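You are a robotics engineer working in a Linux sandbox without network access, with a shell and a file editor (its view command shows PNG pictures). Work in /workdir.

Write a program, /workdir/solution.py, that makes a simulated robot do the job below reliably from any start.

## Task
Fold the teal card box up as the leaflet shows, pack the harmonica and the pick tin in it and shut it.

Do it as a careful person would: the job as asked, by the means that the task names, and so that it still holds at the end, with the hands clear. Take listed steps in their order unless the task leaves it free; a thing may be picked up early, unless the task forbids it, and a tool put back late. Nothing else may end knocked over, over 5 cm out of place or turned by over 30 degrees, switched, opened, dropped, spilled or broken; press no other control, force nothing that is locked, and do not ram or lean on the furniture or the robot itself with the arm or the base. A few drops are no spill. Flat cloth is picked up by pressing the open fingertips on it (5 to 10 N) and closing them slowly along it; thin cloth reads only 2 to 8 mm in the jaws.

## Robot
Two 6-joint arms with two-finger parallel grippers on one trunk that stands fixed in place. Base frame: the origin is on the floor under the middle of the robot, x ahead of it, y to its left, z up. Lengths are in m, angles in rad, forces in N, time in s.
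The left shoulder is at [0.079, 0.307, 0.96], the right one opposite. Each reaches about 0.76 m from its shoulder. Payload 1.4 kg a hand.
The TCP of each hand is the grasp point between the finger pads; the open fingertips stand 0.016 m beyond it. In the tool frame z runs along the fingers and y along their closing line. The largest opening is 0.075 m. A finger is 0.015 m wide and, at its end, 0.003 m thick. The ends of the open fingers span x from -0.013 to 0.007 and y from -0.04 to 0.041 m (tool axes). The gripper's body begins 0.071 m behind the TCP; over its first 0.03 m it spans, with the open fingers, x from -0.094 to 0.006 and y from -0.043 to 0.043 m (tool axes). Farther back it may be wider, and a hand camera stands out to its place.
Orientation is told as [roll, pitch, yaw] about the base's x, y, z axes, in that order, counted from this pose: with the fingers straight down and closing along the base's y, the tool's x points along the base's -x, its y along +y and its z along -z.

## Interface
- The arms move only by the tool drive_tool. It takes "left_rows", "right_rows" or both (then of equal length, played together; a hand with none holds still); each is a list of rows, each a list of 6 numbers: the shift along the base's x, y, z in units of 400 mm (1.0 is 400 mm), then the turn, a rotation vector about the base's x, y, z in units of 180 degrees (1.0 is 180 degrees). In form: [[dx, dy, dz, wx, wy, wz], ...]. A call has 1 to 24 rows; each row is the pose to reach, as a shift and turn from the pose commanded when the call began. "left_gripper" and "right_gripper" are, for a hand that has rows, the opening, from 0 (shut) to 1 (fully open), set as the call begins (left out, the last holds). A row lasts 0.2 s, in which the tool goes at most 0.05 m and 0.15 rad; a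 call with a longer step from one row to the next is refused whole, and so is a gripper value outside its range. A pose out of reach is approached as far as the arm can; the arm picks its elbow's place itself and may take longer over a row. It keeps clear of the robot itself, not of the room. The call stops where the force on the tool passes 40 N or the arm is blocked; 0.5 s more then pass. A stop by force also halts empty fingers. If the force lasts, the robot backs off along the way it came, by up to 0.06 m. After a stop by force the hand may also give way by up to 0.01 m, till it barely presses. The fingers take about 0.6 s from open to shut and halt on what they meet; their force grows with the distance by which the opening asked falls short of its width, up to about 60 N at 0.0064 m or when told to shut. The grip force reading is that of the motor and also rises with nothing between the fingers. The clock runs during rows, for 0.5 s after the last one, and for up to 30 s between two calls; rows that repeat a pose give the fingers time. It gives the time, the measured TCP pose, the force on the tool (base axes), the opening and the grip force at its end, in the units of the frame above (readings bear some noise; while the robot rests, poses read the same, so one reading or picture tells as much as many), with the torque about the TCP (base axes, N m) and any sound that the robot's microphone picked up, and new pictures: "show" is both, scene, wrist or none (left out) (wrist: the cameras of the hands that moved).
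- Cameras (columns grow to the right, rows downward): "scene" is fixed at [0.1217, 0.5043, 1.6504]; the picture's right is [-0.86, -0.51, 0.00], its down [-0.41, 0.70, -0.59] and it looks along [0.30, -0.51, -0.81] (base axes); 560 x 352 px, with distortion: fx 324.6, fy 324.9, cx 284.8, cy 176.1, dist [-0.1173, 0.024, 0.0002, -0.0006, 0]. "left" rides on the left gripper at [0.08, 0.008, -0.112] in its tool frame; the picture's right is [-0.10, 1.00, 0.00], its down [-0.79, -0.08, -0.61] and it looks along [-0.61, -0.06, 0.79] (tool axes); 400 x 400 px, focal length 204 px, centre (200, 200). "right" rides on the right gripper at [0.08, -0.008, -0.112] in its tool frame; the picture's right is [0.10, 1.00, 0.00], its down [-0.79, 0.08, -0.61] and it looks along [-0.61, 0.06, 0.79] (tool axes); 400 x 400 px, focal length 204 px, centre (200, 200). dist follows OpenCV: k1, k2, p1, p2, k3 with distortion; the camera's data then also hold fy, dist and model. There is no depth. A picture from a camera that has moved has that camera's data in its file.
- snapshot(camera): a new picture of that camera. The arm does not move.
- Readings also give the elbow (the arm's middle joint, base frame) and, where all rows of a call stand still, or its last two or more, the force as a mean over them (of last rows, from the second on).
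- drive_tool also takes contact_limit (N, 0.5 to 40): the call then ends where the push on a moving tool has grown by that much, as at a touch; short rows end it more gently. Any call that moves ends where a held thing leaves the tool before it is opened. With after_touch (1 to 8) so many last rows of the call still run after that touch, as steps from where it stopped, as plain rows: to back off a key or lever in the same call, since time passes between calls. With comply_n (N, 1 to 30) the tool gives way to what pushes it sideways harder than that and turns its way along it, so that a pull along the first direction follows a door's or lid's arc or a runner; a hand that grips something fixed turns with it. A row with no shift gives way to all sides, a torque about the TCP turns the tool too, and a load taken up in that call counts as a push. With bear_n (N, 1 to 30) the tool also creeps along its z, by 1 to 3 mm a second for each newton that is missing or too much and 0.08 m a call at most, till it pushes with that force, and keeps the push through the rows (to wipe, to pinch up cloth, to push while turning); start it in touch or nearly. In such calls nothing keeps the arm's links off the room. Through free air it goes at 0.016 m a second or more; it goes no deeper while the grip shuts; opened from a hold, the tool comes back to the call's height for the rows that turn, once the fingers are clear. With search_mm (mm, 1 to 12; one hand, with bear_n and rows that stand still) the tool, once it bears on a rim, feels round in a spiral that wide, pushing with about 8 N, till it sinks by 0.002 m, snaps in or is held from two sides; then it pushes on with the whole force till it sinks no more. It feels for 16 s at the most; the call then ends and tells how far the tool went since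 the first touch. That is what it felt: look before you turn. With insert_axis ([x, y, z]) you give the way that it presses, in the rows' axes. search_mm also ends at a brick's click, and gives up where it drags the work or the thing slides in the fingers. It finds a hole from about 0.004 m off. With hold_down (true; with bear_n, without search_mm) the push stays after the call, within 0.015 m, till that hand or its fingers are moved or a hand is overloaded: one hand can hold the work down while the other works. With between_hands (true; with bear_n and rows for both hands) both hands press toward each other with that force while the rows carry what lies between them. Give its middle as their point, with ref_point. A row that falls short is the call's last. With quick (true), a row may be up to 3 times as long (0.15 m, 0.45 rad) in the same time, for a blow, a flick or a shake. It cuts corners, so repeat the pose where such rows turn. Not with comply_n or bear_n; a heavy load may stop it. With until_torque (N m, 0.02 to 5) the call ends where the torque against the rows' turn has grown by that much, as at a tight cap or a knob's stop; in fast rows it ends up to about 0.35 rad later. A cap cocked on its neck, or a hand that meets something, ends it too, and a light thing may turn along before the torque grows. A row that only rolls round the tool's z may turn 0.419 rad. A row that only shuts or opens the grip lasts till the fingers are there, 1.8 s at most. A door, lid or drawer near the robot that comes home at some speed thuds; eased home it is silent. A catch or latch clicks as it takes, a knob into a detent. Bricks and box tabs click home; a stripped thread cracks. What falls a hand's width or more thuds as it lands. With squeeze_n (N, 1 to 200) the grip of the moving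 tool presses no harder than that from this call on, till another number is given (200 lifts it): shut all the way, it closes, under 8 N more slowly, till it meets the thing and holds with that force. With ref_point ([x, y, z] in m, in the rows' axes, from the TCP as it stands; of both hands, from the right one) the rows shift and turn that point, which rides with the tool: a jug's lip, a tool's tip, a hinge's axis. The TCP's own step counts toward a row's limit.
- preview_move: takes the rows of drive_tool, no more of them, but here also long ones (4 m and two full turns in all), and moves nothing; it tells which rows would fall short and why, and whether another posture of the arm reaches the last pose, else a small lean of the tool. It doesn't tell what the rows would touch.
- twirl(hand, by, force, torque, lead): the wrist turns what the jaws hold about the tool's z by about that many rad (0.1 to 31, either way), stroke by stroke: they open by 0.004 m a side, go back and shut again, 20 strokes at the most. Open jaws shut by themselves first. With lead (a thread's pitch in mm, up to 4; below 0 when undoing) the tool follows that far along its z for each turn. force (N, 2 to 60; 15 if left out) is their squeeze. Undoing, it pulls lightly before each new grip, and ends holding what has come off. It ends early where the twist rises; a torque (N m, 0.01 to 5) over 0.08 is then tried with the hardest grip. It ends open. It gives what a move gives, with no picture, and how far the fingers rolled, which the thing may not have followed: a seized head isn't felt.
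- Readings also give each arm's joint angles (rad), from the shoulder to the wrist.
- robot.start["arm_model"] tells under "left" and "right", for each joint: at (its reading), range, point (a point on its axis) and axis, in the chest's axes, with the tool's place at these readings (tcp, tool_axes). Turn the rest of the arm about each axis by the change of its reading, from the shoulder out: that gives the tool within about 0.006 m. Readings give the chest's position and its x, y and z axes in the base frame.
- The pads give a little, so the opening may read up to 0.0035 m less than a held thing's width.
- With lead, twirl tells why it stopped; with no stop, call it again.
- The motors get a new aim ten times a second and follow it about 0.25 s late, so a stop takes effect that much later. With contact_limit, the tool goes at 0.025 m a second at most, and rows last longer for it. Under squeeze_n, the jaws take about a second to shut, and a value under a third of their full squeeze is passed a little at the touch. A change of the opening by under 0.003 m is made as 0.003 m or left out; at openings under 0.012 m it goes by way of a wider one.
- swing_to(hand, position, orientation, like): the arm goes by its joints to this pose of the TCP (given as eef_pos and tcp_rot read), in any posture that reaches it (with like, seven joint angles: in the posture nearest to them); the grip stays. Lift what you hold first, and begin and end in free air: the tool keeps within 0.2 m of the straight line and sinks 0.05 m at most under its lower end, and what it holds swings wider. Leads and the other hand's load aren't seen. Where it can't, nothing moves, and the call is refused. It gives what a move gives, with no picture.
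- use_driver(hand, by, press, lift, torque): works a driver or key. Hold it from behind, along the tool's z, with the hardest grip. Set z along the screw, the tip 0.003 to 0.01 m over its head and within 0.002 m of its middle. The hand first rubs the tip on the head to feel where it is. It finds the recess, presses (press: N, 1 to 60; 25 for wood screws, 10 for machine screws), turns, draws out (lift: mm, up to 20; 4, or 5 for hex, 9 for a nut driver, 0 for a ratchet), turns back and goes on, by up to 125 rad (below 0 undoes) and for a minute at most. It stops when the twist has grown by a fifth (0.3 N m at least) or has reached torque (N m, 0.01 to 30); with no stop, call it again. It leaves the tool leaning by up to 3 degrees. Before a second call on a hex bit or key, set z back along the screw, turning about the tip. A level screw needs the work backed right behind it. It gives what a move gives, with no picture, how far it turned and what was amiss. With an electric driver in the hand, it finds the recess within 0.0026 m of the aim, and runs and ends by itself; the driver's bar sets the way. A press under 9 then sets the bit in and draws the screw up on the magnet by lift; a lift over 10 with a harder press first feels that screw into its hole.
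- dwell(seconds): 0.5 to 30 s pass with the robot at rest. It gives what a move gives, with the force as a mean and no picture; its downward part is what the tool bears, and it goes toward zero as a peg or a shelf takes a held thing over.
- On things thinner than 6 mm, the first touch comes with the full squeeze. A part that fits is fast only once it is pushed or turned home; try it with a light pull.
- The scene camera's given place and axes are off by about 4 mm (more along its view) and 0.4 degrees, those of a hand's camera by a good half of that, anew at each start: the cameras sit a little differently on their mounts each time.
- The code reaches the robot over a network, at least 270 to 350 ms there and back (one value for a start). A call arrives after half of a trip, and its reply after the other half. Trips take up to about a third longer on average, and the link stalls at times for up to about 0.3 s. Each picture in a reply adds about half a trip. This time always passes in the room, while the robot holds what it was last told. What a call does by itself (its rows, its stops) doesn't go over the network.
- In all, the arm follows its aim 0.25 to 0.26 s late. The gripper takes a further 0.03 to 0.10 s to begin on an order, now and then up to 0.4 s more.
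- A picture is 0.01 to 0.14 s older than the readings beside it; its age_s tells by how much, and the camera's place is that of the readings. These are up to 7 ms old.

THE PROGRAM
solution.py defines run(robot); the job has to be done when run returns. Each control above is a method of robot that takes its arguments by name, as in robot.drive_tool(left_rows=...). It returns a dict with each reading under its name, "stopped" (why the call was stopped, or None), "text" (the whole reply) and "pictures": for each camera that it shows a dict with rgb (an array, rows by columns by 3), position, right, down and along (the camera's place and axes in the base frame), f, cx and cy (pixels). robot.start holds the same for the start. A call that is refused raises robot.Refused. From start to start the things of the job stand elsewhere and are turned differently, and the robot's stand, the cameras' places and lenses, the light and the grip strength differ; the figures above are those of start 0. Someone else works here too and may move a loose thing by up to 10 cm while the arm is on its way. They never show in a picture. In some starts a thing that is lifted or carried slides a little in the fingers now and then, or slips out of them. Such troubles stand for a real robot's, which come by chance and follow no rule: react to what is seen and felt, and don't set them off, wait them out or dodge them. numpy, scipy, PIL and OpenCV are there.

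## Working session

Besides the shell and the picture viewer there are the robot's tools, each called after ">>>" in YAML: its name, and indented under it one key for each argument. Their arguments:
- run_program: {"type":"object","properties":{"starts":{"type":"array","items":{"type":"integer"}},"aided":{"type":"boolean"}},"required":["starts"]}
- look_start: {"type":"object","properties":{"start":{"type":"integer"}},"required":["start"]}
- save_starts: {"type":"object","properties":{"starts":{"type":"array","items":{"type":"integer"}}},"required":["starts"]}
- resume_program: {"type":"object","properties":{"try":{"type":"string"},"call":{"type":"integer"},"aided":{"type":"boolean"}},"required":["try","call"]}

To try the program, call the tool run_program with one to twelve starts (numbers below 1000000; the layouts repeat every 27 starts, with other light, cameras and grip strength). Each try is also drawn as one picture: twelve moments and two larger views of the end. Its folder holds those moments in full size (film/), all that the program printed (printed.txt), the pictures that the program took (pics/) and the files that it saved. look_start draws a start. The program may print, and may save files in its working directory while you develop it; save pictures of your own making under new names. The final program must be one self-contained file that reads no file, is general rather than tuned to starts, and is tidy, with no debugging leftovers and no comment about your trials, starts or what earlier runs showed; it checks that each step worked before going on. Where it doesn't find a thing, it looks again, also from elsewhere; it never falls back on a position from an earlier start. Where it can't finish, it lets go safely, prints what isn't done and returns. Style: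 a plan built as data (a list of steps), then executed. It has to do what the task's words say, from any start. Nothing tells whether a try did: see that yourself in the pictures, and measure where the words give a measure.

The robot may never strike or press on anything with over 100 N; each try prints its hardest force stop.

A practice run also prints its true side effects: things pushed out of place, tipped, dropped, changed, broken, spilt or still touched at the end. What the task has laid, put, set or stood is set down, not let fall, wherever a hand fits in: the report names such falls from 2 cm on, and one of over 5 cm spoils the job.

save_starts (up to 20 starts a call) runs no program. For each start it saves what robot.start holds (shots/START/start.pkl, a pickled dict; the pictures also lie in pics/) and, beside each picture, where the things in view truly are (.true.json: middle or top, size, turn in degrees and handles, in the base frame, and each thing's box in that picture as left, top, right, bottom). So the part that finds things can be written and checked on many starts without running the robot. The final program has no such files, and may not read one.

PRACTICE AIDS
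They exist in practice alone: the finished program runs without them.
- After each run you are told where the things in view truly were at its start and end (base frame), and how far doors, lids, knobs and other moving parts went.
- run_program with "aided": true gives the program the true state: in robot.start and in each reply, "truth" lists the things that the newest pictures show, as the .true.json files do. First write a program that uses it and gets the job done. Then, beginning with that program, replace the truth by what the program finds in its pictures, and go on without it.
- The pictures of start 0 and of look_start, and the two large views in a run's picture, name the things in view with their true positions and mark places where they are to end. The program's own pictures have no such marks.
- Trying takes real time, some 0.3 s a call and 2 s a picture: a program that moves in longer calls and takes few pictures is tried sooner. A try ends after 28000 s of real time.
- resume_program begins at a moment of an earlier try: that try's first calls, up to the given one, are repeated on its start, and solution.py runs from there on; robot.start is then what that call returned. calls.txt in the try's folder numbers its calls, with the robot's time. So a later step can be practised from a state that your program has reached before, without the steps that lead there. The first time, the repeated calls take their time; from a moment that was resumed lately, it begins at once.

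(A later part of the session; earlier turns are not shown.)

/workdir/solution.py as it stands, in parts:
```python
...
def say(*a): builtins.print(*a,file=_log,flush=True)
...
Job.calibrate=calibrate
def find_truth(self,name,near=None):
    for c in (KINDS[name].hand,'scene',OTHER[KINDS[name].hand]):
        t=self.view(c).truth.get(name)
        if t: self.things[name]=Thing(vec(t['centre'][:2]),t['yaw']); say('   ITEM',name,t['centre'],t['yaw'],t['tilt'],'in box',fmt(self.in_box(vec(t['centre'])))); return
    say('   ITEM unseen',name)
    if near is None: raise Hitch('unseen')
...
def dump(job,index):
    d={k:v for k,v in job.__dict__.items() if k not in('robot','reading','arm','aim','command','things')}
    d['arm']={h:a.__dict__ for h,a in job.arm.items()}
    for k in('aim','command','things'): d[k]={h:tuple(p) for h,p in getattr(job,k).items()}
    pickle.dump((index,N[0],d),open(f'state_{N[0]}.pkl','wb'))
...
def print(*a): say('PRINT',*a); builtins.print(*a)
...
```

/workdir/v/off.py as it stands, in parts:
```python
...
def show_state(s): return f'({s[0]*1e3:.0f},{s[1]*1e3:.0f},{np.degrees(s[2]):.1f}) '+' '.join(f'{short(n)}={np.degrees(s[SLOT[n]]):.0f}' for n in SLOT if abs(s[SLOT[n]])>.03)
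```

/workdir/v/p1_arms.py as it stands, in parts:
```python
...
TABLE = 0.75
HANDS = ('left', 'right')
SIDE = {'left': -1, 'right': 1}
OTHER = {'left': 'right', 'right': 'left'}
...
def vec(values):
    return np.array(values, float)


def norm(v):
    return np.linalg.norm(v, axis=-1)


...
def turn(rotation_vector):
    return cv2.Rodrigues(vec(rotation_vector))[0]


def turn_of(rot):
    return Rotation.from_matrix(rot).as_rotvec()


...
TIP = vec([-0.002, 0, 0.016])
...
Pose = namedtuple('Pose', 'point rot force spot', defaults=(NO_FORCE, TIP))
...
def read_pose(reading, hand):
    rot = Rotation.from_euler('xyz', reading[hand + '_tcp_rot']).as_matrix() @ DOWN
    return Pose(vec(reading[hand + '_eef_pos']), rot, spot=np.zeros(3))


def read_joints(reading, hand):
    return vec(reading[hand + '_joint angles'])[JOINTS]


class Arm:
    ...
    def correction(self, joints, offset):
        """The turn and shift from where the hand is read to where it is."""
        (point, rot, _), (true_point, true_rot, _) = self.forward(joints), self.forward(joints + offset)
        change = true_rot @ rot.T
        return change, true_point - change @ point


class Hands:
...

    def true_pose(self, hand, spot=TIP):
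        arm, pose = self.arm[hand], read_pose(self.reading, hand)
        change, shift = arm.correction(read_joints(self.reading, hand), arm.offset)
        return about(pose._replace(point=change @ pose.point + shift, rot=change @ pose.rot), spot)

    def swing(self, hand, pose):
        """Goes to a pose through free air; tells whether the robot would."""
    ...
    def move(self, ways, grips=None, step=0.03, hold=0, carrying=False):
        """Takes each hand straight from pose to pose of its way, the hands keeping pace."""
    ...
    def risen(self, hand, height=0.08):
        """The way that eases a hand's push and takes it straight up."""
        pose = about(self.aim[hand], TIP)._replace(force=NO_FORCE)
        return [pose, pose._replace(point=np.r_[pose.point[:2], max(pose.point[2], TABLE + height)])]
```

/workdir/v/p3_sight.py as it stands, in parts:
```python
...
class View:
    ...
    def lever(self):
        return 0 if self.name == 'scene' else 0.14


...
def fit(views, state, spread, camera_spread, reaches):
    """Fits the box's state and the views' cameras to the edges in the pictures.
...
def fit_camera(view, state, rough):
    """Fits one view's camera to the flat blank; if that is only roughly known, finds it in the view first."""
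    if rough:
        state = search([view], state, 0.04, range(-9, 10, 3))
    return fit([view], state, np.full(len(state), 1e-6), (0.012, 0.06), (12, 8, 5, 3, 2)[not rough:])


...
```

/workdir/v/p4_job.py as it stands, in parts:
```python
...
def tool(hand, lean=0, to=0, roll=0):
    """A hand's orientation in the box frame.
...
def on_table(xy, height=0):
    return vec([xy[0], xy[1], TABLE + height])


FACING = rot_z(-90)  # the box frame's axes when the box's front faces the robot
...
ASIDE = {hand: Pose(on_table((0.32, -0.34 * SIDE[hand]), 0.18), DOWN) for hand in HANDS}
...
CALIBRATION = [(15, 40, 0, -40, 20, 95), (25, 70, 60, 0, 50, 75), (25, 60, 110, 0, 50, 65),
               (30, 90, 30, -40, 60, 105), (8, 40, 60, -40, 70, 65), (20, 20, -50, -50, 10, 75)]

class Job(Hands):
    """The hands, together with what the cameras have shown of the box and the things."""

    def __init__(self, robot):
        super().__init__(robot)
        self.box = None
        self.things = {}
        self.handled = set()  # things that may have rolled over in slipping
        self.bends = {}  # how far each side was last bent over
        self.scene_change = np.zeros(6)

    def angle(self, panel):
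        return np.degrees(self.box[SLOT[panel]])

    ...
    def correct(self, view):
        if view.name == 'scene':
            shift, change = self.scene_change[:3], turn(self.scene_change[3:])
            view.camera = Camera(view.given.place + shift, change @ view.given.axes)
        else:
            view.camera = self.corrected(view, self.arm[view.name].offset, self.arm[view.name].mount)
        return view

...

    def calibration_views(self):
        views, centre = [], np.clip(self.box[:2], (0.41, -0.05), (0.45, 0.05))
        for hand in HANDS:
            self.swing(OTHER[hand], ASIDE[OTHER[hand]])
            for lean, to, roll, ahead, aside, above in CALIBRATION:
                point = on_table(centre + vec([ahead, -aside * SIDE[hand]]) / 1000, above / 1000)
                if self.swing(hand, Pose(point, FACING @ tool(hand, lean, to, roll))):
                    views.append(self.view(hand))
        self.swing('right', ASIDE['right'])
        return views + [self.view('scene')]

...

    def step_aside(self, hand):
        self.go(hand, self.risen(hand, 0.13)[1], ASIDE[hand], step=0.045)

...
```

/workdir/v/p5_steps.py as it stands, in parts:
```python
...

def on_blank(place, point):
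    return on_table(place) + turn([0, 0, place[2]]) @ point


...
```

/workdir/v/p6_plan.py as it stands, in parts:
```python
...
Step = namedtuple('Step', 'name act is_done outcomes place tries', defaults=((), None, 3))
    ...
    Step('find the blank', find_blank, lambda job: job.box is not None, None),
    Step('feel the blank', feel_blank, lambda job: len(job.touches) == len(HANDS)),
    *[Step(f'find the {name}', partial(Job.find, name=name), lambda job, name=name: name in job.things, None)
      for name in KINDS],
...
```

```bash
cd /workdir; for d in runs/098*; do echo "## $d"; grep -A2 '^calibrated' $d/log.txt | cut -c1-110;  awk '/^== .*fold the wall top/{f=1} /^== .*back wall/{f=0} f' $d/log.txt | grep -E 'aim -32,20,0 f 0,0,-18|aim 21,-14,50' | head -6| cut -c1-60 | cut -d' ' -f3-8 | tr '\n' ';'; echo; done; cat v/t8.py
```

```text
## runs/098_start61
calibrated 16 of 16 (432,-26,294.9)  [88.1s]
   left [-0.9  0.5  0.6  0.1 -1.  -0.3] [-3.7 -2.3  2.2]
   right [-0.2 -0.   0.3 -0.3 -1.4 -2.9] [ 4.6  2.2 -1.9]
l -35,19,-2 aim -32,20,0 f 0,0,-18;r 23,-21,59 aim 21,-14,50 f 0,0,-4;r 24,-23,51 aim 21,-14,50 f 0,0,-13;l -35,19,-2 aim -32,20,0 f 0,0,-18;r 21,-19,53 aim 21,-14,50 f 0,0,-4;
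## runs/098_start69
calibrated 16 of 16 (467,-68,294.0)  [103.1s]
   left [-0.9  2.  -0.6  4.9 -0.4  1.3] [-0.3 -0.4  0.4]
   right [ 0.5 -0.8  2.   1.   1.7  0.7] [-0.1  3.5 -0.3]
l -33,20,0 aim -32,20,0 f 0,0,-18;l -34,16,-8 aim -32,20,0 f 0,0,-18;r 23,-20,50 aim 21,-14,50 f -0,0,-4;r 27,-28,33 aim 21,-14,50 f 0,0,-13;l -38,16,-8 aim -32,20,0 f 0,0,-18;r 21,-19,47 aim 21,-14,50 f 0,0,-4;
## runs/098_start70
calibrated 16 of 16 (446,-30,349.5)  [70.9s]
   left [ 1.5 -0.9  1.4 -2.9  2.6  3.6] [ 2.5 -0.   1.5]
   right [-0.3  1.3 -1.4  1.1  1.8  2.5] [-3.8 -1.6 -0.1]
l -36,21,2 aim -32,20,0 f 0,0,-18;r 30,-26,54 aim 21,-14,50 f 0,0,-4;r 31,-27,50 aim 21,-14,50 f 0,0,-13;l -35,21,2 aim -32,20,0 f 0,0,-18;r 29,-25,50 aim 21,-14,50 f -0,0,-3;
## runs/098_start71
calibrated 16 of 16 (418,55,264.8)  [63.3s]
   left [-0.7 -0.3  1.4 -0.5 -1.7 -0.1] [-1.5 -2.7  0. ]
   right [-1.7  1.3 -0.2  2.3 -1.9  1.3] [-3.6 -0.1  0.5]
l -36,22,1 aim -32,20,0 f 0,0,-18;r 24,-21,56 aim 21,-14,50 f -0,0,-4;r 25,-25,46 aim 21,-14,50 f 0,0,-13;l -35,19,1 aim -32,20,0 f 0,0,-18;r 23,-18,49 aim 21,-14,50 f -0,0,-4;
## runs/098_start73
calibrated 15 of 16 (460,-82,299.8)  [66.6s]
   left [ 0.2  0.5  0.3  0.   0.2 -2.3] [-0.1 -3.2  1. ]
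   right [ 0.3  0.5 -0.1  0.9  1.2 -2.3] [-2.7  0.4 -0.7]
l -36,20,-2 aim -32,20,0 f 0,0,-18;r 24,-24,58 aim 21,-14,50 f 0,0,-4;r 27,-29,36 aim 21,-14,50 f 0,0,-13;l -35,21,-2 aim -32,20,0 f 0,0,-18;r 23,-18,47 aim 21,-14,50 f 0,0,-4;
## runs/098_start74
calibrated 16 of 16 (440,38,76.1)  [84.6s]
   left [ 0.   0.   0.6 -0.6 -0.2 -3.8] [ 2.   1.  -2.5]
   right [-0.2  1.4 -1.   1.4  1.2  2. ] [1.7 2.1 0.1]
l -36,20,0 aim -32,20,0 f 0,0,-18;r 25,-24,57 aim 21,-14,50 f -0,0,-4;r 26,-26,49 aim 21,-14,50 f -0,0,-13;l -35,21,1 aim -32,20,0 f 0,0,-18;r 24,-21,52 aim 21,-14,50 f -0,0,-4;
## runs/098_start76
calibrated 16 of 16 (392,-124,330.8)  [95.5s]
   left [ 0.4  0.5  0.1  1.9 -0.4 -3.7] [-0.2 -0.8 -0.7]
   right [0.4 0.1 0.8 2.3 3.5 5.5] [-0.7 -0.1 -3.6]
l -34,19,0 aim -32,20,0 f 0,0,-18;r 25,-22,58 aim 21,-14,50 f 0,0,-4;r 26,-24,48 aim 21,-14,50 f -0,0,-13;l -37,20,0 aim -32,20,0 f 0,0,-18;r 23,-19,52 aim 21,-14,50 f 0,0,-4;
## runs/098_start77
calibrated 16 of 16 (452,-98,232.8)  [82.0s]
   left [-0.6  1.7 -1.4  2.4  0.4 -0.5] [-1.2 -2.1  1.3]
   right [ 1.6 -2.2  2.9 -3.1  2.9  5.6] [-3.9 -0.3  6.2]
l -37,17,-5 aim -32,20,0 f 0,0,-18;r 23,-21,51 aim 21,-14,50 f 0,0,-4;r 26,-27,35 aim 21,-14,50 f 0,0,-13;l -37,18,-5 aim -32,20,0 f 0,0,-18;r 21,-19,48 aim 21,-14,50 f 0,0,-4;
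## runs/098_start79
calibrated 16 of 16 (514,123,305.7)  [89.5s]
   left [-1.1  0.5 -0.6 -1.8 -1.3 -0.1] [-1.7  0.7 -1.1]
   right [ 0.8 -0.2 -0.2 -2.8  1.8  1. ] [ 2.7  0.8 -1. ]
l -35,21,2 aim -32,20,0 f 0,0,-18;r 22,-20,55 aim 21,-14,50 f -0,0,-3;r 24,-21,50 aim 21,-14,50 f 0,0,-13;l -34,20,2 aim -32,20,0 f 0,0,-18;r 22,-19,50 aim 21,-14,50 f 0,0,-3;
## runs/098_start80
calibrated 14 of 16 (402,-77,249.6)  [85.6s]
   left [-0.5  3.5 -3.4  3.7  1.9 -2.3] [-2.1  0.9 -2.9]
   right [ 0.1 -2.6  3.1 -3.  -1.6 -1.1] [-0.1  0.4  3.7]
l -39,17,-8 aim -32,20,0 f 0,0,-18;r 22,-24,61 aim 21,-14,50 f -0,0,-3;r 22,-25,56 aim 21,-14,50 f 0,0,-13;l -39,17,-7 aim -32,20,0 f 0,0,-18;r 19,-19,55 aim 21,-14,50 f 0,0,-3;r 32,-30,23 aim 21,-14,50 f 0,0,-13;
import pickle,numpy as np,cv2,sys,glob
R=[r for r in pickle.load(open(glob.glob(f'/workdir/runs/{sys.argv[1]}*/rec.pkl')[0],'rb')) if r['kind']=='view' and str(r['n']) in sys.argv[2:]]
ims=[]
for r in R:
    im=cv2.resize(np.array(r['picture']['rgb']).astype('uint8'),(400,400)); cv2.putText(im,f"{r['n']}{r['name'][0]}",(2,14),0,.55,(255,255,0)); ims.append(im)
while len(ims)%3: ims.append(ims[0]*0)
cv2.imwrite('/workdir/v/m.png',np.vstack([np.hstack(ims[i:i+3]) for i in range(0,len(ims),3)])[:,:,::-1])
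```

```bash
cd /workdir; cat > v/z1.py <<'E'
import re,sys,glob,collections
for d in sorted(glob.glob(f'/workdir/runs/{sys.argv[1]}*')):
    R={'l':collections.defaultdict(list),'r':collections.defaultdict(list)}
    for l in open(d+'/log.txt'):
        for m in re.finditer(r'([lr]) (-?\d+),(-?\d+),(-?\d+) aim (-?\d+),(-?\d+),(-?\d+) f (-?\d+),(-?\d+),(-?\d+)',l):
            v=list(map(int,m.groups()[1:]))
            if v[5]<=2 and v[8]<=-3: R[m[1]][-v[8]].append(v[2])
    print(d[-7:],*[h+' '+' '.join(f'{f}N:{sum(z)/len(z):.0f}' for f,z in sorted(R[h].items())) for h in 'lr'],sep=' | ')
E
python3 v/z1.py 098; python3 v/z1.py 086
```

```text
start61 | l 5N:1 7N:-4 14N:-4 17N:-4 18N:-2 | r 5N:4 7N:-0 14N:1 17N:0
start69 | l 5N:-2 7N:-8 14N:-8 17N:-10 18N:-5 | r 5N:3 7N:-2 14N:-1 17N:-1
start70 | l 5N:3 7N:-2 14N:0 17N:0 18N:2 | r 5N:2 7N:-4 14N:-4 17N:-4
start71 | l 5N:2 7N:-2 14N:-1 17N:-0 18N:1 | r 5N:1 7N:-6 14N:-5 17N:-6
start73 | l 5N:2 7N:-4 14N:-4 17N:-4 18N:-2 | r 5N:2 7N:-2 14N:-3 17N:-3
start74 | l 5N:3 7N:-2 14N:-1 17N:-1 18N:0 | r 5N:1 7N:-5 14N:-4 17N:-4
start76 | l 5N:4 7N:-2 14N:-1 17N:-1 18N:0 | r 5N:2 7N:-2 14N:-3 17N:-2
start77 | l 5N:-0 7N:-6 14N:-6 17N:-7 18N:-5 | r 5N:6 7N:2 14N:5 17N:6
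start79 | l 5N:3 7N:-2 14N:0 17N:0 18N:2 | r 5N:4 7N:0 14N:2 17N:2
start80 | l 5N:-4 7N:-8 14N:-8 17N:-9 18N:-8 | r 5N:9 7N:5 14N:8 17N:7
start28 | l 5N:3 7N:-2 14N:-1 17N:-1 18N:0 | r 5N:4 7N:-2 14N:-1 17N:-2
start30 | l 5N:2 7N:-4 14N:-3 17N:-2 18N:-1 | r 5N:3 7N:-2 14N:0 17N:0
start32 | l 5N:3 7N:-0 14N:0 17N:0 18N:2 | r 5N:4 7N:-4 14N:-3 17N:-4
start33 | l 5N:4 7N:-0 14N:0 17N:0 18N:2 | r 5N:5 7N:0 14N:2 17N:2
start35 | l 5N:5 7N:0 14N:0 17N:2 18N:2 | r 5N:0 7N:-4 14N:-3 17N:-4
start37 | l 5N:6 7N:2 14N:5 17N:6 18N:7 | r 5N:3 7N:-0 14N:1 17N:2
start38 | l 5N:6 7N:4 14N:4 17N:4 18N:6 | r 5N:2 7N:-4 14N:-4 17N:-4
start39 | l 5N:5 7N:0 14N:3 17N:2 18N:4 | r 5N:2 7N:-4 14N:-4 17N:-4
```

```bash
cd /workdir; awk '/^== .*pack the pick/{f=1} /^== .*turn the box/{f=0} f' runs/098_start79/log.txt | grep -v '!!' | cut -c1-120 | head -40; awk '/^== .*fold the right side/{f=1} /^== .*left ears/{f=0} f' runs/098_start80/log.txt | grep -E '==|SEEN' | cut -c1-140;  awk '/^== .*fold the right side/{f=1} /^== .*left ears/{f=0} f' runs/098_start77/log.txt | grep -E '==|SEEN' | cut -c1-140; awk '/^== .*fold the right side/{f=1} /^== .*left ears/{f=0} f' runs/098_start69/log.txt | grep -E '==|SEEN' | cut -c1-140
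```

```text
== [271] pack the pick tin (real 1046s)
#272 578s l -339,-40,179 aim -340,-42,180 f 0,0,0 w0.0 | 
#273 582s r 276,88,77 aim 278,87,75 f 0,0,0 w74.7 | 
   SPOT #274 pick tin 1.08 at 438,-281 0 
#275 584s r 277,90,7 aim 278,88,4 f 0,0,0 w74.7 | 
#276 587s r 277,90,6 aim 278,88,4 f 0,0,0 w0.0 | 
PRINT pack the pick tin: the fingers missed the pick tin
#277 588s l -339,-40,179 aim -340,-42,180 f 0,0,0 w0.0 | r 277,90,6 aim 278,88,4 f 0,0,0 w0.0 | 
#278 590s l -339,-41,180 aim -340,-42,180 f 0,0,0 w26.0 | r 277,90,6 aim 278,88,4 f 0,0,0 w26.0 | 
#279 592s l -339,-41,180 aim -340,-42,180 f 0,0,0 w26.0 | r 277,88,126 aim 278,88,130 f 0,0,0 w26.0 | 
#280 595s l -92,64,180 aim -91,63,180 f 0,0,0 w0.0 | r 92,6,177 aim 90,6,180 f 0,0,0 w0.0 | 
   SEEN (355,-2,-91.1) rs=89 ls=89 rfe=90 lfe=90 rbe=87 lbe=86 fw=89 wt=87 iw=92 bw=36 l=2 lf=61 rlw=92 llw=96 [5.5s] sh
== [282] pack the pick tin (real 1078s)
#283 604s l -339,-41,178 aim -341,-42,180 f 0,0,0 w0.0 | 
#284 608s r 276,89,79 aim 278,89,75 f 0,0,0 w75.0 | 
   SPOT #285 pick tin 0.84 at 434,-214 0 
#286 610s r 208,84,78 aim 211,83,75 f 0,0,0 w75.0 | 
   SPOT #287 pick tin 1.08 at 433,-213 0 
#288 612s r 210,83,7 aim 209,82,4 f 0,0,0 w75.0 | 
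#289 614s r 209,82,5 aim 209,82,4 f 0,0,0 w48.4 | 
#290 618s r 44,-6,64 aim 45,-6,64 f 0,0,0 w48.4 | 
#291 620s r 44,-5,3 aim 45,-6,0 f 0,0,-2 w48.4 | 
#292 622s r 46,-7,-1 aim 45,-6,0 f 0,0,-2 w57.3 | 
#293 623s r 44,-5,86 aim 45,-6,90 f 0,0,0 w57.3 | 
   SPOT #294 pick tin 1.17 at 351,-43 0 
#295 627s l -92,62,181 aim -91,63,180 f 0,0,0 w0.0 | r 88,7,178 aim 90,7,180 f 0,0,0 w0.0 | 
   SEEN (355,-2,-91.3) rs=89 ls=89 rfe=90 lfe=90 rbe=87 lbe=86 fw=89 wt=87 iw=92 bw=36 lf=60 rlw=92 llw=96 [4.6s] share 
== [81] fold the right side up (real 279s)
   SEEN (423,5,269.4) rs=2 ls=83 rfe=3 lfe=-11 rbe=2 lbe=-10 [1.1s] share 1.00
== [96] fold the right side up (real 325s)
   SEEN (423,19,270.1) rs=28 ls=83 rfe=5 lfe=-10 lbe=-10 [1.5s] share 0.99
== [116] fold the right side up (real 389s)
   SEEN (423,19,270.1) rs=81 ls=82 lfe=-10 lbe=-10 [3.4s] share 1.00
== [95] fold the right side up (real 317s)
   SEEN (420,12,268.6) rs=81 ls=84 lfe=-9 lbe=-8 [3.8s] share 1.00
== [115] fold the right side up (real 384s)
   SEEN (421,12,268.8) rs=93 ls=84 rfe=-38 lfe=-9 rbe=-38 lbe=-8 [1.5s] share 1.00
== [75] fold the right side up (real 291s)
   SEEN (419,-2,271.0) rs=78 ls=83 lfe=-9 lbe=-9 wt=2 iw=3 l=2 [1.2s] share 0.95
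== [94] fold the right side up (real 351s)
   SEEN (419,-2,271.1) rs=88 ls=83 rfe=-23 lfe=-9 rbe=-23 lbe=-9 wt=2 iw=3 l=2 [1.8s] share 0.95
```

```bash
cd /workdir; mkdir -p v/bak1; cp v/p[1-6]_*.py v/dev.py v/bak1/; python3 - <<'E'
def sub(f,a,b):
    s=open(f).read(); assert s.count(a)==1,(f,a,s.count(a)); open(f,'w').write(s.replace(a,b))
f='v/p1_arms.py'
sub(f,'''    def true_pose(self, hand, spot=TIP):
        arm, pose = self.arm[hand], read_pose(self.reading, hand)
        change, shift = arm.correction(read_joints(self.reading, hand), arm.offset)
''','''    def true_pose(self, hand, spot=TIP, reading=None):
        reading = reading or self.reading
        arm, pose = self.arm[hand], read_pose(reading, hand)
        change, shift = arm.correction(read_joints(reading, hand), arm.offset)
''')
f='v/p4_job.py'
s=open(f).read()
a=s.index('    def calibration_views(self):'); b=s.index('    def step_aside(self, hand):')
s=s[:a]+'''    def near_blank(self, hand, ahead, aside, above):
        """A point near the middle of the blank as it was found, but within easy reach of both hands."""
        centre = np.clip(self.box[:2], (0.41, -0.05), (0.45, 0.05))
        return on_table(centre + vec([ahead, -aside * SIDE[hand]]) / 1000, above / 1000)

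    def calibration_views(self):
        views = []
        for hand in HANDS:
            self.swing(OTHER[hand], ASIDE[OTHER[hand]])
            for lean, to, roll, *place in CALIBRATION:
                if self.swing(hand, Pose(self.near_blank(hand, *place), FACING @ tool(hand, lean, to, roll))):
                    views.append(self.view(hand))
        self.swing('right', ASIDE['right'])
        return views + [self.view('scene')]

    def calibrate(self, views):
        """Calibrates the arms by views of the flat blank; tells the cameras of those that fit."""
        for rough in (True, False):
            self.sightings = []
            for view in map(self.correct, views):
                result = fit_camera(view, self.box, rough)
                if result.share > 0.7:
                    slack = np.repeat((1e-4, 1e-4) if view.name == 'scene' else (0.0016, 0.005), 3)
                    covariance = np.linalg.inv(result.information[-6:, -6:] * 4) + np.diag(slack ** 2)
                    weight = np.linalg.cholesky(np.linalg.inv(covariance)).T
                    self.sightings.append(Sighting(view, result.state, result.cameras[0], weight))
            self.adjust()
        return [sighting.view.name for sighting in self.sightings if norm(self.sighting_error(sighting)) < 8]

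    def sighting_error(self, sighting):
        view, state, seen, weight = sighting
        change, camera = turn([0, 0, self.box[2] - state[2]]), self.correct(view).camera
        place, axes = change @ (seen.place - on_table(state)) + on_table(self.box), change @ seen.axes
        shift = camera.place - place + (camera.axes[:, 2] - axes[:, 2]) * view.lever()
        return weight @ np.r_[shift, turn_of(camera.axes @ axes.T)]

    def adjust(self):
        """Finds the arms' joint offsets and the flat blank's place that fit all sightings and touches."""
        start = self.box[:3].copy()
        spread = np.r_[0.05, 0.05, 0.1, ([0.025] * 6 + [0.0025] * 3) * 2, [0.003] * 3, [0.005] * 3]

        def adopt(unknowns):
            self.box[:3] = start + unknowns[:3]
            for hand, part in zip(HANDS, unknowns[3:21].reshape(2, 9)):
                self.arm[hand].offset, self.arm[hand].mount = part[:6], part[6:]
            self.scene_change = unknowns[21:]

        def misfit(unknowns):
            adopt(unknowns)
            heights = vec([self.true_pose(hand, reading=reading).point[2] for hand, reading in self.touches.items()])
            return np.concatenate([unknowns / spread, (heights - PRESSED) / 0.0005,
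                                   *map(self.sighting_error, self.sightings)])

        adopt(least_squares(misfit, np.zeros(len(spread)), x_scale=0.01, loss='soft_l1', f_scale=2).x)
        self.aim = {hand: self.true_pose(hand) for hand in HANDS}

'''+s[b:]
open(f,'w').write(s)
sub(f,'''        self.scene_change = np.zeros(6)
''','''        self.scene_change = np.zeros(6)
        self.sightings = []
        self.touches = {}  # for each hand, a reading at which it pressed on the flat blank
''')
sub(f,'''

class Job(Hands):''','''PRESSED = TABLE - 0.001  # the height of TIP when the shut fingers press on the flat blank
# seen: the camera's pose that fits the view, if the blank lies as in the state
Sighting = namedtuple('Sighting', 'view state seen weight')


class Job(Hands):''')
f='v/p5_steps.py'
sub(f,'''def on_blank(place, point):''','''def feel_blank(job):
    """Presses on the flat blank, since pictures alone tell the fingertips' height only roughly."""
    def at(hand, height, force=0):
        return Pose(job.near_blank(hand, 0, 55, height), FACING @ tool(hand, 18, 90), vec([0, 0, -force]))

    job.move({hand: [at(hand, 90), at(hand, 25)] for hand in HANDS}, dict.fromkeys(HANDS, 0), step=0.045)
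    job.move({hand: [at(hand, 0), at(hand, 0, 12)] for hand in HANDS}, step=0.012, hold=2)
    job.touches = {hand: job.reading for hand in HANDS if abs(job.true_pose(hand).point[2] - PRESSED) < 0.016}
    job.move({hand: job.risen(hand) for hand in HANDS})
    job.adjust()


def on_blank(place, point):''')
sub('v/p6_plan.py','''    *[Step(f'find the {name}', ''','''    Step('feel the blank', feel_blank, lambda job: len(job.touches) == len(HANDS)),
    *[Step(f'find the {name}', ''')
f='v/dev.py'
sub(f,'''if k not in('robot','reading','arm','aim','command','things')}''','''if k not in('robot','reading','arm','aim','command','things','sightings')}''')
sub(f,'''def find_truth(''','''_adj=Job.adjust
def adjust(self):
    b=self.box.copy(); t=time.time(); _adj(self)
    if self.touches:
        say('adjusted',show_state(self.box),'touch z',[round((self.true_pose(h,reading=r).point[2]-TABLE)*1e3,1) for h,r in self.touches.items()],'errs',np.round([norm(self.sighting_error(s)) for s in self.sightings],1),f'[{time.time()-t:.1f}s]')
        for h in HANDS: say('  ',h,np.round(np.degrees(self.arm[h].offset),1),np.round(self.arm[h].mount*1e3,1))
        REC.append(dict(kind='touch',touches={h:{k:v for k,v in r.items() if k not in('pictures','truth','text','arm_model')} for h,r in self.touches.items()}))
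Job.adjust=adjust
def find_truth(''')
E
v/mk "resume='auto',stop='ears in'"; grep -n "pictures" v/p1_arms.py v/p4_job.py
```

```text
v/p4_job.py:84:        return self.correct(View(camera, self.call('snapshot', camera=camera)['pictures'][camera], self.reading))
```

```bash
cd /workdir; v/mk "resume='auto'"
```

```text
(no output)
```

>>> run_program:
  starts: [80,77,69,37]
  aided: true

```text
start 80: the program ran to its end; ended at 771 s after 370 calls; force stops 1, the hardest at 40 N; side effects: none; picture: runs/099_start80/film.png
truly, at the start (base frame, m): teal card box middle [0.406, -0.078, 0.751], turned -110.0 degrees; harmonica middle [0.462, 0.17, 0.76], turned 80.0 degrees; teal card box inside top [0.407, -0.079, 0.753], turned -110.0 degrees; pick tin middle [0.482, -0.313, 0.759], turned -58.0 degrees; red plug middle [0.562, -0.491, 0.757], turned 90.0 degrees; red plug middle [0.562, -0.533, 0.757], turned 90.0 degrees; green plug middle [0.562, -0.574, 0.757], turned 90.0 degrees; teal card box right side middle [0.368, -0.182, 0.751], turned to -0.0 degrees (shut 90.0, open 0.0); teal card box right front ear middle [0.291, -0.154, 0.751], turned to -0.0 degrees (shut 90.0, open 0.0); green plug middle [0.562, -0.616, 0.757], turned 90.0 degrees; teal card box right back ear middle [0.443, -0.209, 0.751], turned to 0.0 degrees (shut 90.0, open 0.0); teal card box left front ear middle [0.365, 0.053, 0.751], turned to -0.0 degrees (shut 90.0, open 0.0)
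truly, at the end (base frame, m): teal card box inside top [0.385, -0.08, 0.753], turned -1.0 degrees; teal card box wall top middle [0.384, -0.135, 0.799], turned to 88.5 degrees (shut 90.0, open 0.0); teal card box front wall middle [0.384, -0.138, 0.775], turned to 89.4 degrees (shut 90.0, open 0.0); teal card box inner wall middle [0.384, -0.131, 0.776], turned to 90.6 degrees (shut 90.0, open 0.0); teal card box back wall middle [0.386, -0.024, 0.775], turned to 87.5 degrees (shut 90.0, open 0.0); teal card box lid flap middle [0.384, -0.127, 0.773], turned to 83.9 degrees (shut 90.0, open 0.0); teal card box lid middle [0.385, -0.075, 0.796], turned to 95.7 degrees (shut 90.0, open 0.0); teal card box right side middle [0.471, -0.083, 0.775], turned to 90.6 degrees (shut 90.0, open 0.0); teal card box left side middle [0.298, -0.08, 0.775], turned to 89.8 degrees (shut 90.0, open 0.0); box leaflet middle [0.815, 0.022, 0.883], turned -89.0 degrees; orange t-shirt middle [0.685, 0.319, 0.784], its own corners (two of the hem, then the upper outer ends) [[0.764, 0.323, 0.751], [0.694, 0.311, 0.751], [0.631, 0.414, 0.751], [0.738, 0.257, 0.751]], the middle of its top edge [0.604, 0.331, 0.76], 17% lying open
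truly, parts that move: teal card box right side turns from 90 (shut) to 0 (open) degrees: -0 at the start, -0 to 141.1 on the way, 90.6 at the end; teal card box right front ear turns from 90 (shut) to 0 (open) degrees: -0 at the start, -13.7 to 147.7 on the way, 89.6 at the end; teal card box right back ear turns from 90 (shut) to 0 (open) degrees: 0 at the start, -13.7 to 151.2 on the way, 89.4 at the end; teal card box left front ear turns from 90 (shut) to 0 (open) degrees: -0 at the start, -22.4 to 149.4 on the way, 89.6 at the end; teal card box left side turns from 90 (shut) to 0 (open) degrees: -0 at the start, -0 to 144.2 on the way, 89.8 at the end; teal card box left back ear turns from 90 (shut) to 0 (open) degrees: 0 at the start, -22.4 to 149.9 on the way, 89.4 at the end; teal card box front wall turns from 90 (shut) to 0 (open) degrees: -0 at the start, -0 to 92.2 on the way, 89.4 at the end; teal card box inner wall turns from 90 (shut) to 0 (open) degrees: -0 at the start, -0 to 108.4 on the way, 90.6 at the end
pack the pick tin: stopped in row 6 (right hand): the held thing left the tool; the commanded pose is now the measured one
pack the pick tin: stopped in row 6 (right hand): the held thing left the tool; the commanded pose is now the measured one
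ALL DONE

start 77: the program ran to its end; ended at 680 s after 312 calls; force stops 0; side effects: none; picture: runs/099_start77/film.png
truly, at the start (base frame, m): teal card box middle [0.456, -0.101, 0.751], turned -128.0 degrees; harmonica middle [0.431, 0.197, 0.76], turned 81.0 degrees; teal card box inside top [0.457, -0.102, 0.753], turned -128.0 degrees; pick tin middle [0.431, -0.306, 0.759], turned -97.0 degrees; teal card box inner wall middle [0.35, -0.019, 0.751], turned to -0.0 degrees (shut 90.0, open 0.0); teal card box wall top middle [0.371, -0.035, 0.751], turned to -0.0 degrees (shut 90.0, open 0.0); teal card box front wall middle [0.392, -0.052, 0.751], turned to -0.0 degrees (shut 90.0, open 0.0); teal card box left front ear middle [0.458, 0.037, 0.751], turned to -0.0 degrees (shut 90.0, open 0.0); teal card box right side middle [0.388, -0.188, 0.751], turned to -0.0 degrees (shut 90.0, open 0.0); teal card box right front ear middle [0.323, -0.137, 0.751], turned to -0.0 degrees (shut 90.0, open 0.0); teal card box right back ear middle [0.451, -0.236, 0.751], turned to 0.0 degrees (shut 90.0, open 0.0); teal card box left side middle [0.523, -0.013, 0.751], turned to -0.0 degrees (shut 90.0, open 0.0); teal card box right lid wing middle [0.52, -0.275, 0.751], turned to 0.0 degrees (shut 90.0, open 0.0); teal card box back wall middle [0.519, -0.15, 0.751], turned to -0.0 degrees (shut 90.0, open 0.0); teal card box lid middle [0.578, -0.196, 0.751], turned to -0.0 degrees (shut 90.0, open 0.0); teal card box left back ear middle [0.586, -0.062, 0.751], turned to 0.0 degrees (shut 90.0, open 0.0)
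truly, at the end (base frame, m): teal card box wall top middle [0.393, -0.081, 0.799], turned to 88.6 degrees (shut 90.0, open 0.0); teal card box front wall middle [0.393, -0.084, 0.775], turned to 89.4 degrees (shut 90.0, open 0.0); teal card box lid flap middle [0.393, -0.072, 0.777], turned to 85.7 degrees (shut 90.0, open 0.0); teal card box inner wall middle [0.393, -0.077, 0.776], turned to 90.5 degrees (shut 90.0, open 0.0); teal card box back wall middle [0.396, 0.03, 0.775], turned to 87.4 degrees (shut 90.0, open 0.0); teal card box lid middle [0.395, -0.02, 0.797], turned to 93.9 degrees (shut 90.0, open 0.0); teal card box right side middle [0.481, -0.03, 0.775], turned to 89.5 degrees (shut 90.0, open 0.0); teal card box left side middle [0.308, -0.025, 0.775], turned to 89.5 degrees (shut 90.0, open 0.0); orange t-shirt middle [0.685, 0.319, 0.784], its own corners (two of the hem, then the upper outer ends) [[0.764, 0.323, 0.751], [0.694, 0.311, 0.751], [0.631, 0.414, 0.751], [0.738, 0.257, 0.751]], the middle of its top edge [0.604, 0.331, 0.76], 17% lying open; box leaflet middle [0.852, -0.02, 0.883], turned -76.0 degrees
truly, parts that move: teal card box inner wall turns from 90 (shut) to 0 (open) degrees: -0 at the start, -0 to 108 on the way, 90.5 at the end; teal card box wall top turns from 90 (shut) to 0 (open) degrees: -0 at the start, -0 to 97.1 on the way, 88.6 at the end; teal card box front wall turns from 90 (shut) to 0 (open) degrees: -0 at the start, -0 to 91.8 on the way, 89.4 at the end; teal card box left front ear turns from 90 (shut) to 0 (open) degrees: -0 at the start, -22.5 to 148.2 on the way, 89.6 at the end; teal card box right side turns from 90 (shut) to 0 (open) degrees: -0 at the start, -0.1 to 144.4 on the way, 89.5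 at the end; teal card box right front ear turns from 90 (shut) to 0 (open) degrees: -0 at the start, -22.8 to 148.4 on the way, 89.6 at the end; teal card box right back ear turns from 90 (shut) to 0 (open) degrees: 0 at the start, -22.8 to 150.4 on the way, 89.4 at the end; teal card box left side turns from 90 (shut) to 0 (open) degrees: -0 at the start, -0 to 144.3 on the way, 89.5 at the end
ALL DONE

start 69: the program ran to its end; ended at 719 s after 322 calls; force stops 0; side effects: none; picture: runs/099_start69/film.png
truly, at the start (base frame, m): teal card box middle [0.483, -0.065, 0.751], turned -66.0 degrees; harmonica middle [0.505, 0.283, 0.76], turned 7.0 degrees; teal card box inside top [0.484, -0.064, 0.753], turned -66.0 degrees; pick tin middle [0.502, -0.263, 0.759], turned -94.0 degrees; teal card box right front ear middle [0.452, -0.199, 0.751], turned to -0.0 degrees (shut 90.0, open 0.0); red plug middle [0.612, -0.483, 0.757], turned 90.0 degrees; red plug middle [0.612, -0.441, 0.757], turned 90.0 degrees; teal card box inner wall middle [0.361, -0.12, 0.751], turned to -0.0 degrees (shut 90.0, open 0.0); green plug middle [0.612, -0.524, 0.757], turned 90.0 degrees; green plug middle [0.612, -0.566, 0.757], turned 90.0 degrees; teal card box wall top middle [0.385, -0.109, 0.751], turned to -0.0 degrees (shut 90.0, open 0.0)
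truly, at the end (base frame, m): teal card box wall top middle [0.404, -0.073, 0.799], turned to 87.8 degrees (shut 90.0, open 0.0); teal card box front wall middle [0.404, -0.076, 0.775], turned to 89.4 degrees (shut 90.0, open 0.0); teal card box inner wall middle [0.404, -0.069, 0.776], turned to 91.3 degrees (shut 90.0, open 0.0); teal card box lid flap middle [0.404, -0.065, 0.775], turned to 84.5 degrees (shut 90.0, open 0.0); teal card box lid middle [0.404, -0.013, 0.796], turned to 95.1 degrees (shut 90.0, open 0.0); teal card box back wall middle [0.404, 0.038, 0.775], turned to 87.5 degrees (shut 90.0, open 0.0); teal card box right side middle [0.49, -0.02, 0.775], turned to 89.7 degrees (shut 90.0, open 0.0); teal card box left side middle [0.317, -0.019, 0.775], turned to 89.7 degrees (shut 90.0, open 0.0); orange t-shirt middle [0.735, 0.369, 0.784], its own corners (two of the hem, then the upper outer ends) [[0.814, 0.373, 0.751], [0.744, 0.361, 0.751], [0.681, 0.464, 0.751], [0.788, 0.307, 0.751]], the middle of its top edge [0.654, 0.381, 0.76], 17% lying open; box leaflet middle [0.856, -0.082, 0.883], turned -104.0 degrees; red plug middle [0.612, -0.441, 0.757], turned 90.0 degrees
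truly, parts that move: teal card box right front ear turns from 90 (shut) to 0 (open) degrees: -0 at the start, -36.2 to 148.8 on the way, 89.6 at the end; teal card box inner wall turns from 90 (shut) to 0 (open) degrees: -0 at the start, -0 to 109.2 on the way, 91.3 at the end; teal card box wall top turns from 90 (shut) to 0 (open) degrees: -0 at the start, -0 to 97.9 on the way, 87.8 at the end; teal card box left side turns from 90 (shut) to 0 (open) degrees: -0 at the start, -0 to 145.7 on the way, 89.7 at the end; teal card box left back ear turns from 90 (shut) to 0 (open) degrees: 0 at the start, -26.5 to 149 on the way, 89.4 at the end; teal card box left front ear turns from 90 (shut) to 0 (open) degrees: -0 at the start, -26.5 to 146.2 on the way, 89.6 at the end; teal card box left lid wing turns from 90 (shut) to 0 (open) degrees: 0 at the start, 0 to 172 on the way, 93.6 at the end; teal card box back wall turns from 90 (shut) to 0 (open) degrees: -0 at the start, -0.7 to 90.5 on the way, 87.5 at the end
ALL DONE

start 37: the program ran to its end; ended at 663 s after 301 calls; force stops 0; side effects: none; picture: runs/099_start37/film.png
truly, at the start (base frame, m): teal card box middle [0.359, 0.052, 0.751], turned -68.0 degrees; harmonica middle [0.432, 0.291, 0.76], turned -129.0 degrees; teal card box inside top [0.361, 0.052, 0.753], turned -68.0 degrees; pick tin middle [0.408, -0.26, 0.759], turned -81.0 degrees; teal card box right front ear middle [0.325, -0.081, 0.751], turned to -0.0 degrees (shut 90.0, open 0.0); teal card box right side middle [0.401, -0.05, 0.751], turned to -0.0 degrees (shut 90.0, open 0.0); teal card box wall top middle [0.26, 0.011, 0.751], turned to -0.0 degrees (shut 90.0, open 0.0); teal card box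 inner wall middle [0.236, 0.001, 0.751], turned to -0.0 degrees (shut 90.0, open 0.0); teal card box front wall middle [0.285, 0.021, 0.751], turned to -0.0 degrees (shut 90.0, open 0.0); teal card box right back ear middle [0.475, -0.019, 0.751], turned to 0.0 degrees (shut 90.0, open 0.0); teal card box back wall middle [0.433, 0.082, 0.751], turned to -0.0 degrees (shut 90.0, open 0.0); teal card box left front ear middle [0.241, 0.122, 0.751], turned to -0.0 degrees (shut 90.0, open 0.0); teal card box right lid wing middle [0.543, 0.021, 0.751], turned to 0.0 degrees (shut 90.0, open 0.0); teal card box left side middle [0.317, 0.154, 0.751], turned to -0.0 degrees (shut 90.0, open 0.0); teal card box lid middle [0.503, 0.111, 0.751], turned to -0.0 degrees (shut 90.0, open 0.0); teal card box left back ear middle [0.391, 0.184, 0.751], turned to 0.0 degrees (shut 90.0, open 0.0)
truly, at the end (base frame, m): teal card box middle [0.371, -0.022, 0.751], turned -1.0 degrees; teal card box inside top [0.371, -0.02, 0.753], turned -1.0 degrees; teal card box wall top middle [0.37, -0.076, 0.799], turned to 85.8 degrees (shut 90.0, open 0.0); teal card box front wall middle [0.37, -0.079, 0.775], turned to 89.4 degrees (shut 90.0, open 0.0); teal card box lid flap middle [0.37, -0.067, 0.777], turned to 86.0 degrees (shut 90.0, open 0.0); teal card box inner wall middle [0.37, -0.072, 0.776], turned to 93.3 degrees (shut 90.0, open 0.0); teal card box lid middle [0.371, -0.015, 0.797], turned to 93.7 degrees (shut 90.0, open 0.0); teal card box back wall middle [0.372, 0.036, 0.775], turned to 87.4 degrees (shut 90.0, open 0.0); teal card box right side middle [0.458, -0.023, 0.775], turned to 89.4 degrees (shut 90.0, open 0.0); teal card box left lid wing middle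 [0.289, -0.016, 0.781], turned to 89.6 degrees (shut 90.0, open 0.0); teal card box left side middle [0.284, -0.021, 0.775], turned to 89.4 degrees (shut 90.0, open 0.0); box leaflet middle [0.774, 0.021, 0.883], turned -90.0 degrees; orange t-shirt middle [0.635, 0.369, 0.784], its own corners (two of the hem, then the upper outer ends) [[0.714, 0.373, 0.751], [0.644, 0.361, 0.751], [0.581, 0.464, 0.751], [0.688, 0.307, 0.751]], the middle of its top edge [0.554, 0.381, 0.76], 17% lying open; red plug middle [0.512, -0.441, 0.757], turned 90.0 degrees; red plug middle [0.512, -0.483, 0.757], turned 90.0 degrees
truly, parts that move: teal card box right front ear turns from 90 (shut) to 0 (open) degrees: -0 at the start, -23.4 to 148.9 on the way, 89.6 at the end; teal card box right side turns from 90 (shut) to 0 (open) degrees: -0 at the start, -0 to 144.6 on the way, 89.4 at the end; teal card box wall top turns from 90 (shut) to 0 (open) degrees: -0 at the start, -0 to 94.4 on the way, 85.8 at the end; teal card box inner wall turns from 90 (shut) to 0 (open) degrees: -0 at the start, -0 to 108.3 on the way, 93.3 at the end; teal card box front wall turns from 90 (shut) to 0 (open) degrees: -0 at the start, -0 to 91.4 on the way, 89.4 at the end; teal card box right back ear turns from 90 (shut) to 0 (open) degrees: 0 at the start, -23.4 to 148.9 on the way, 89.4 at the end; teal card box back wall turns from 90 (shut) to 0 (open) degrees: -0 at the start, -1 to 90.5 on the way, 87.4 at the end; teal card box left front ear turns from 90 (shut) to 0 (open) degrees: -0 at the start, -27.9 to 149.3 on the way, 89.6 at the end
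pack the harmonica: the fingers missed the harmonica
ALL DONE
```

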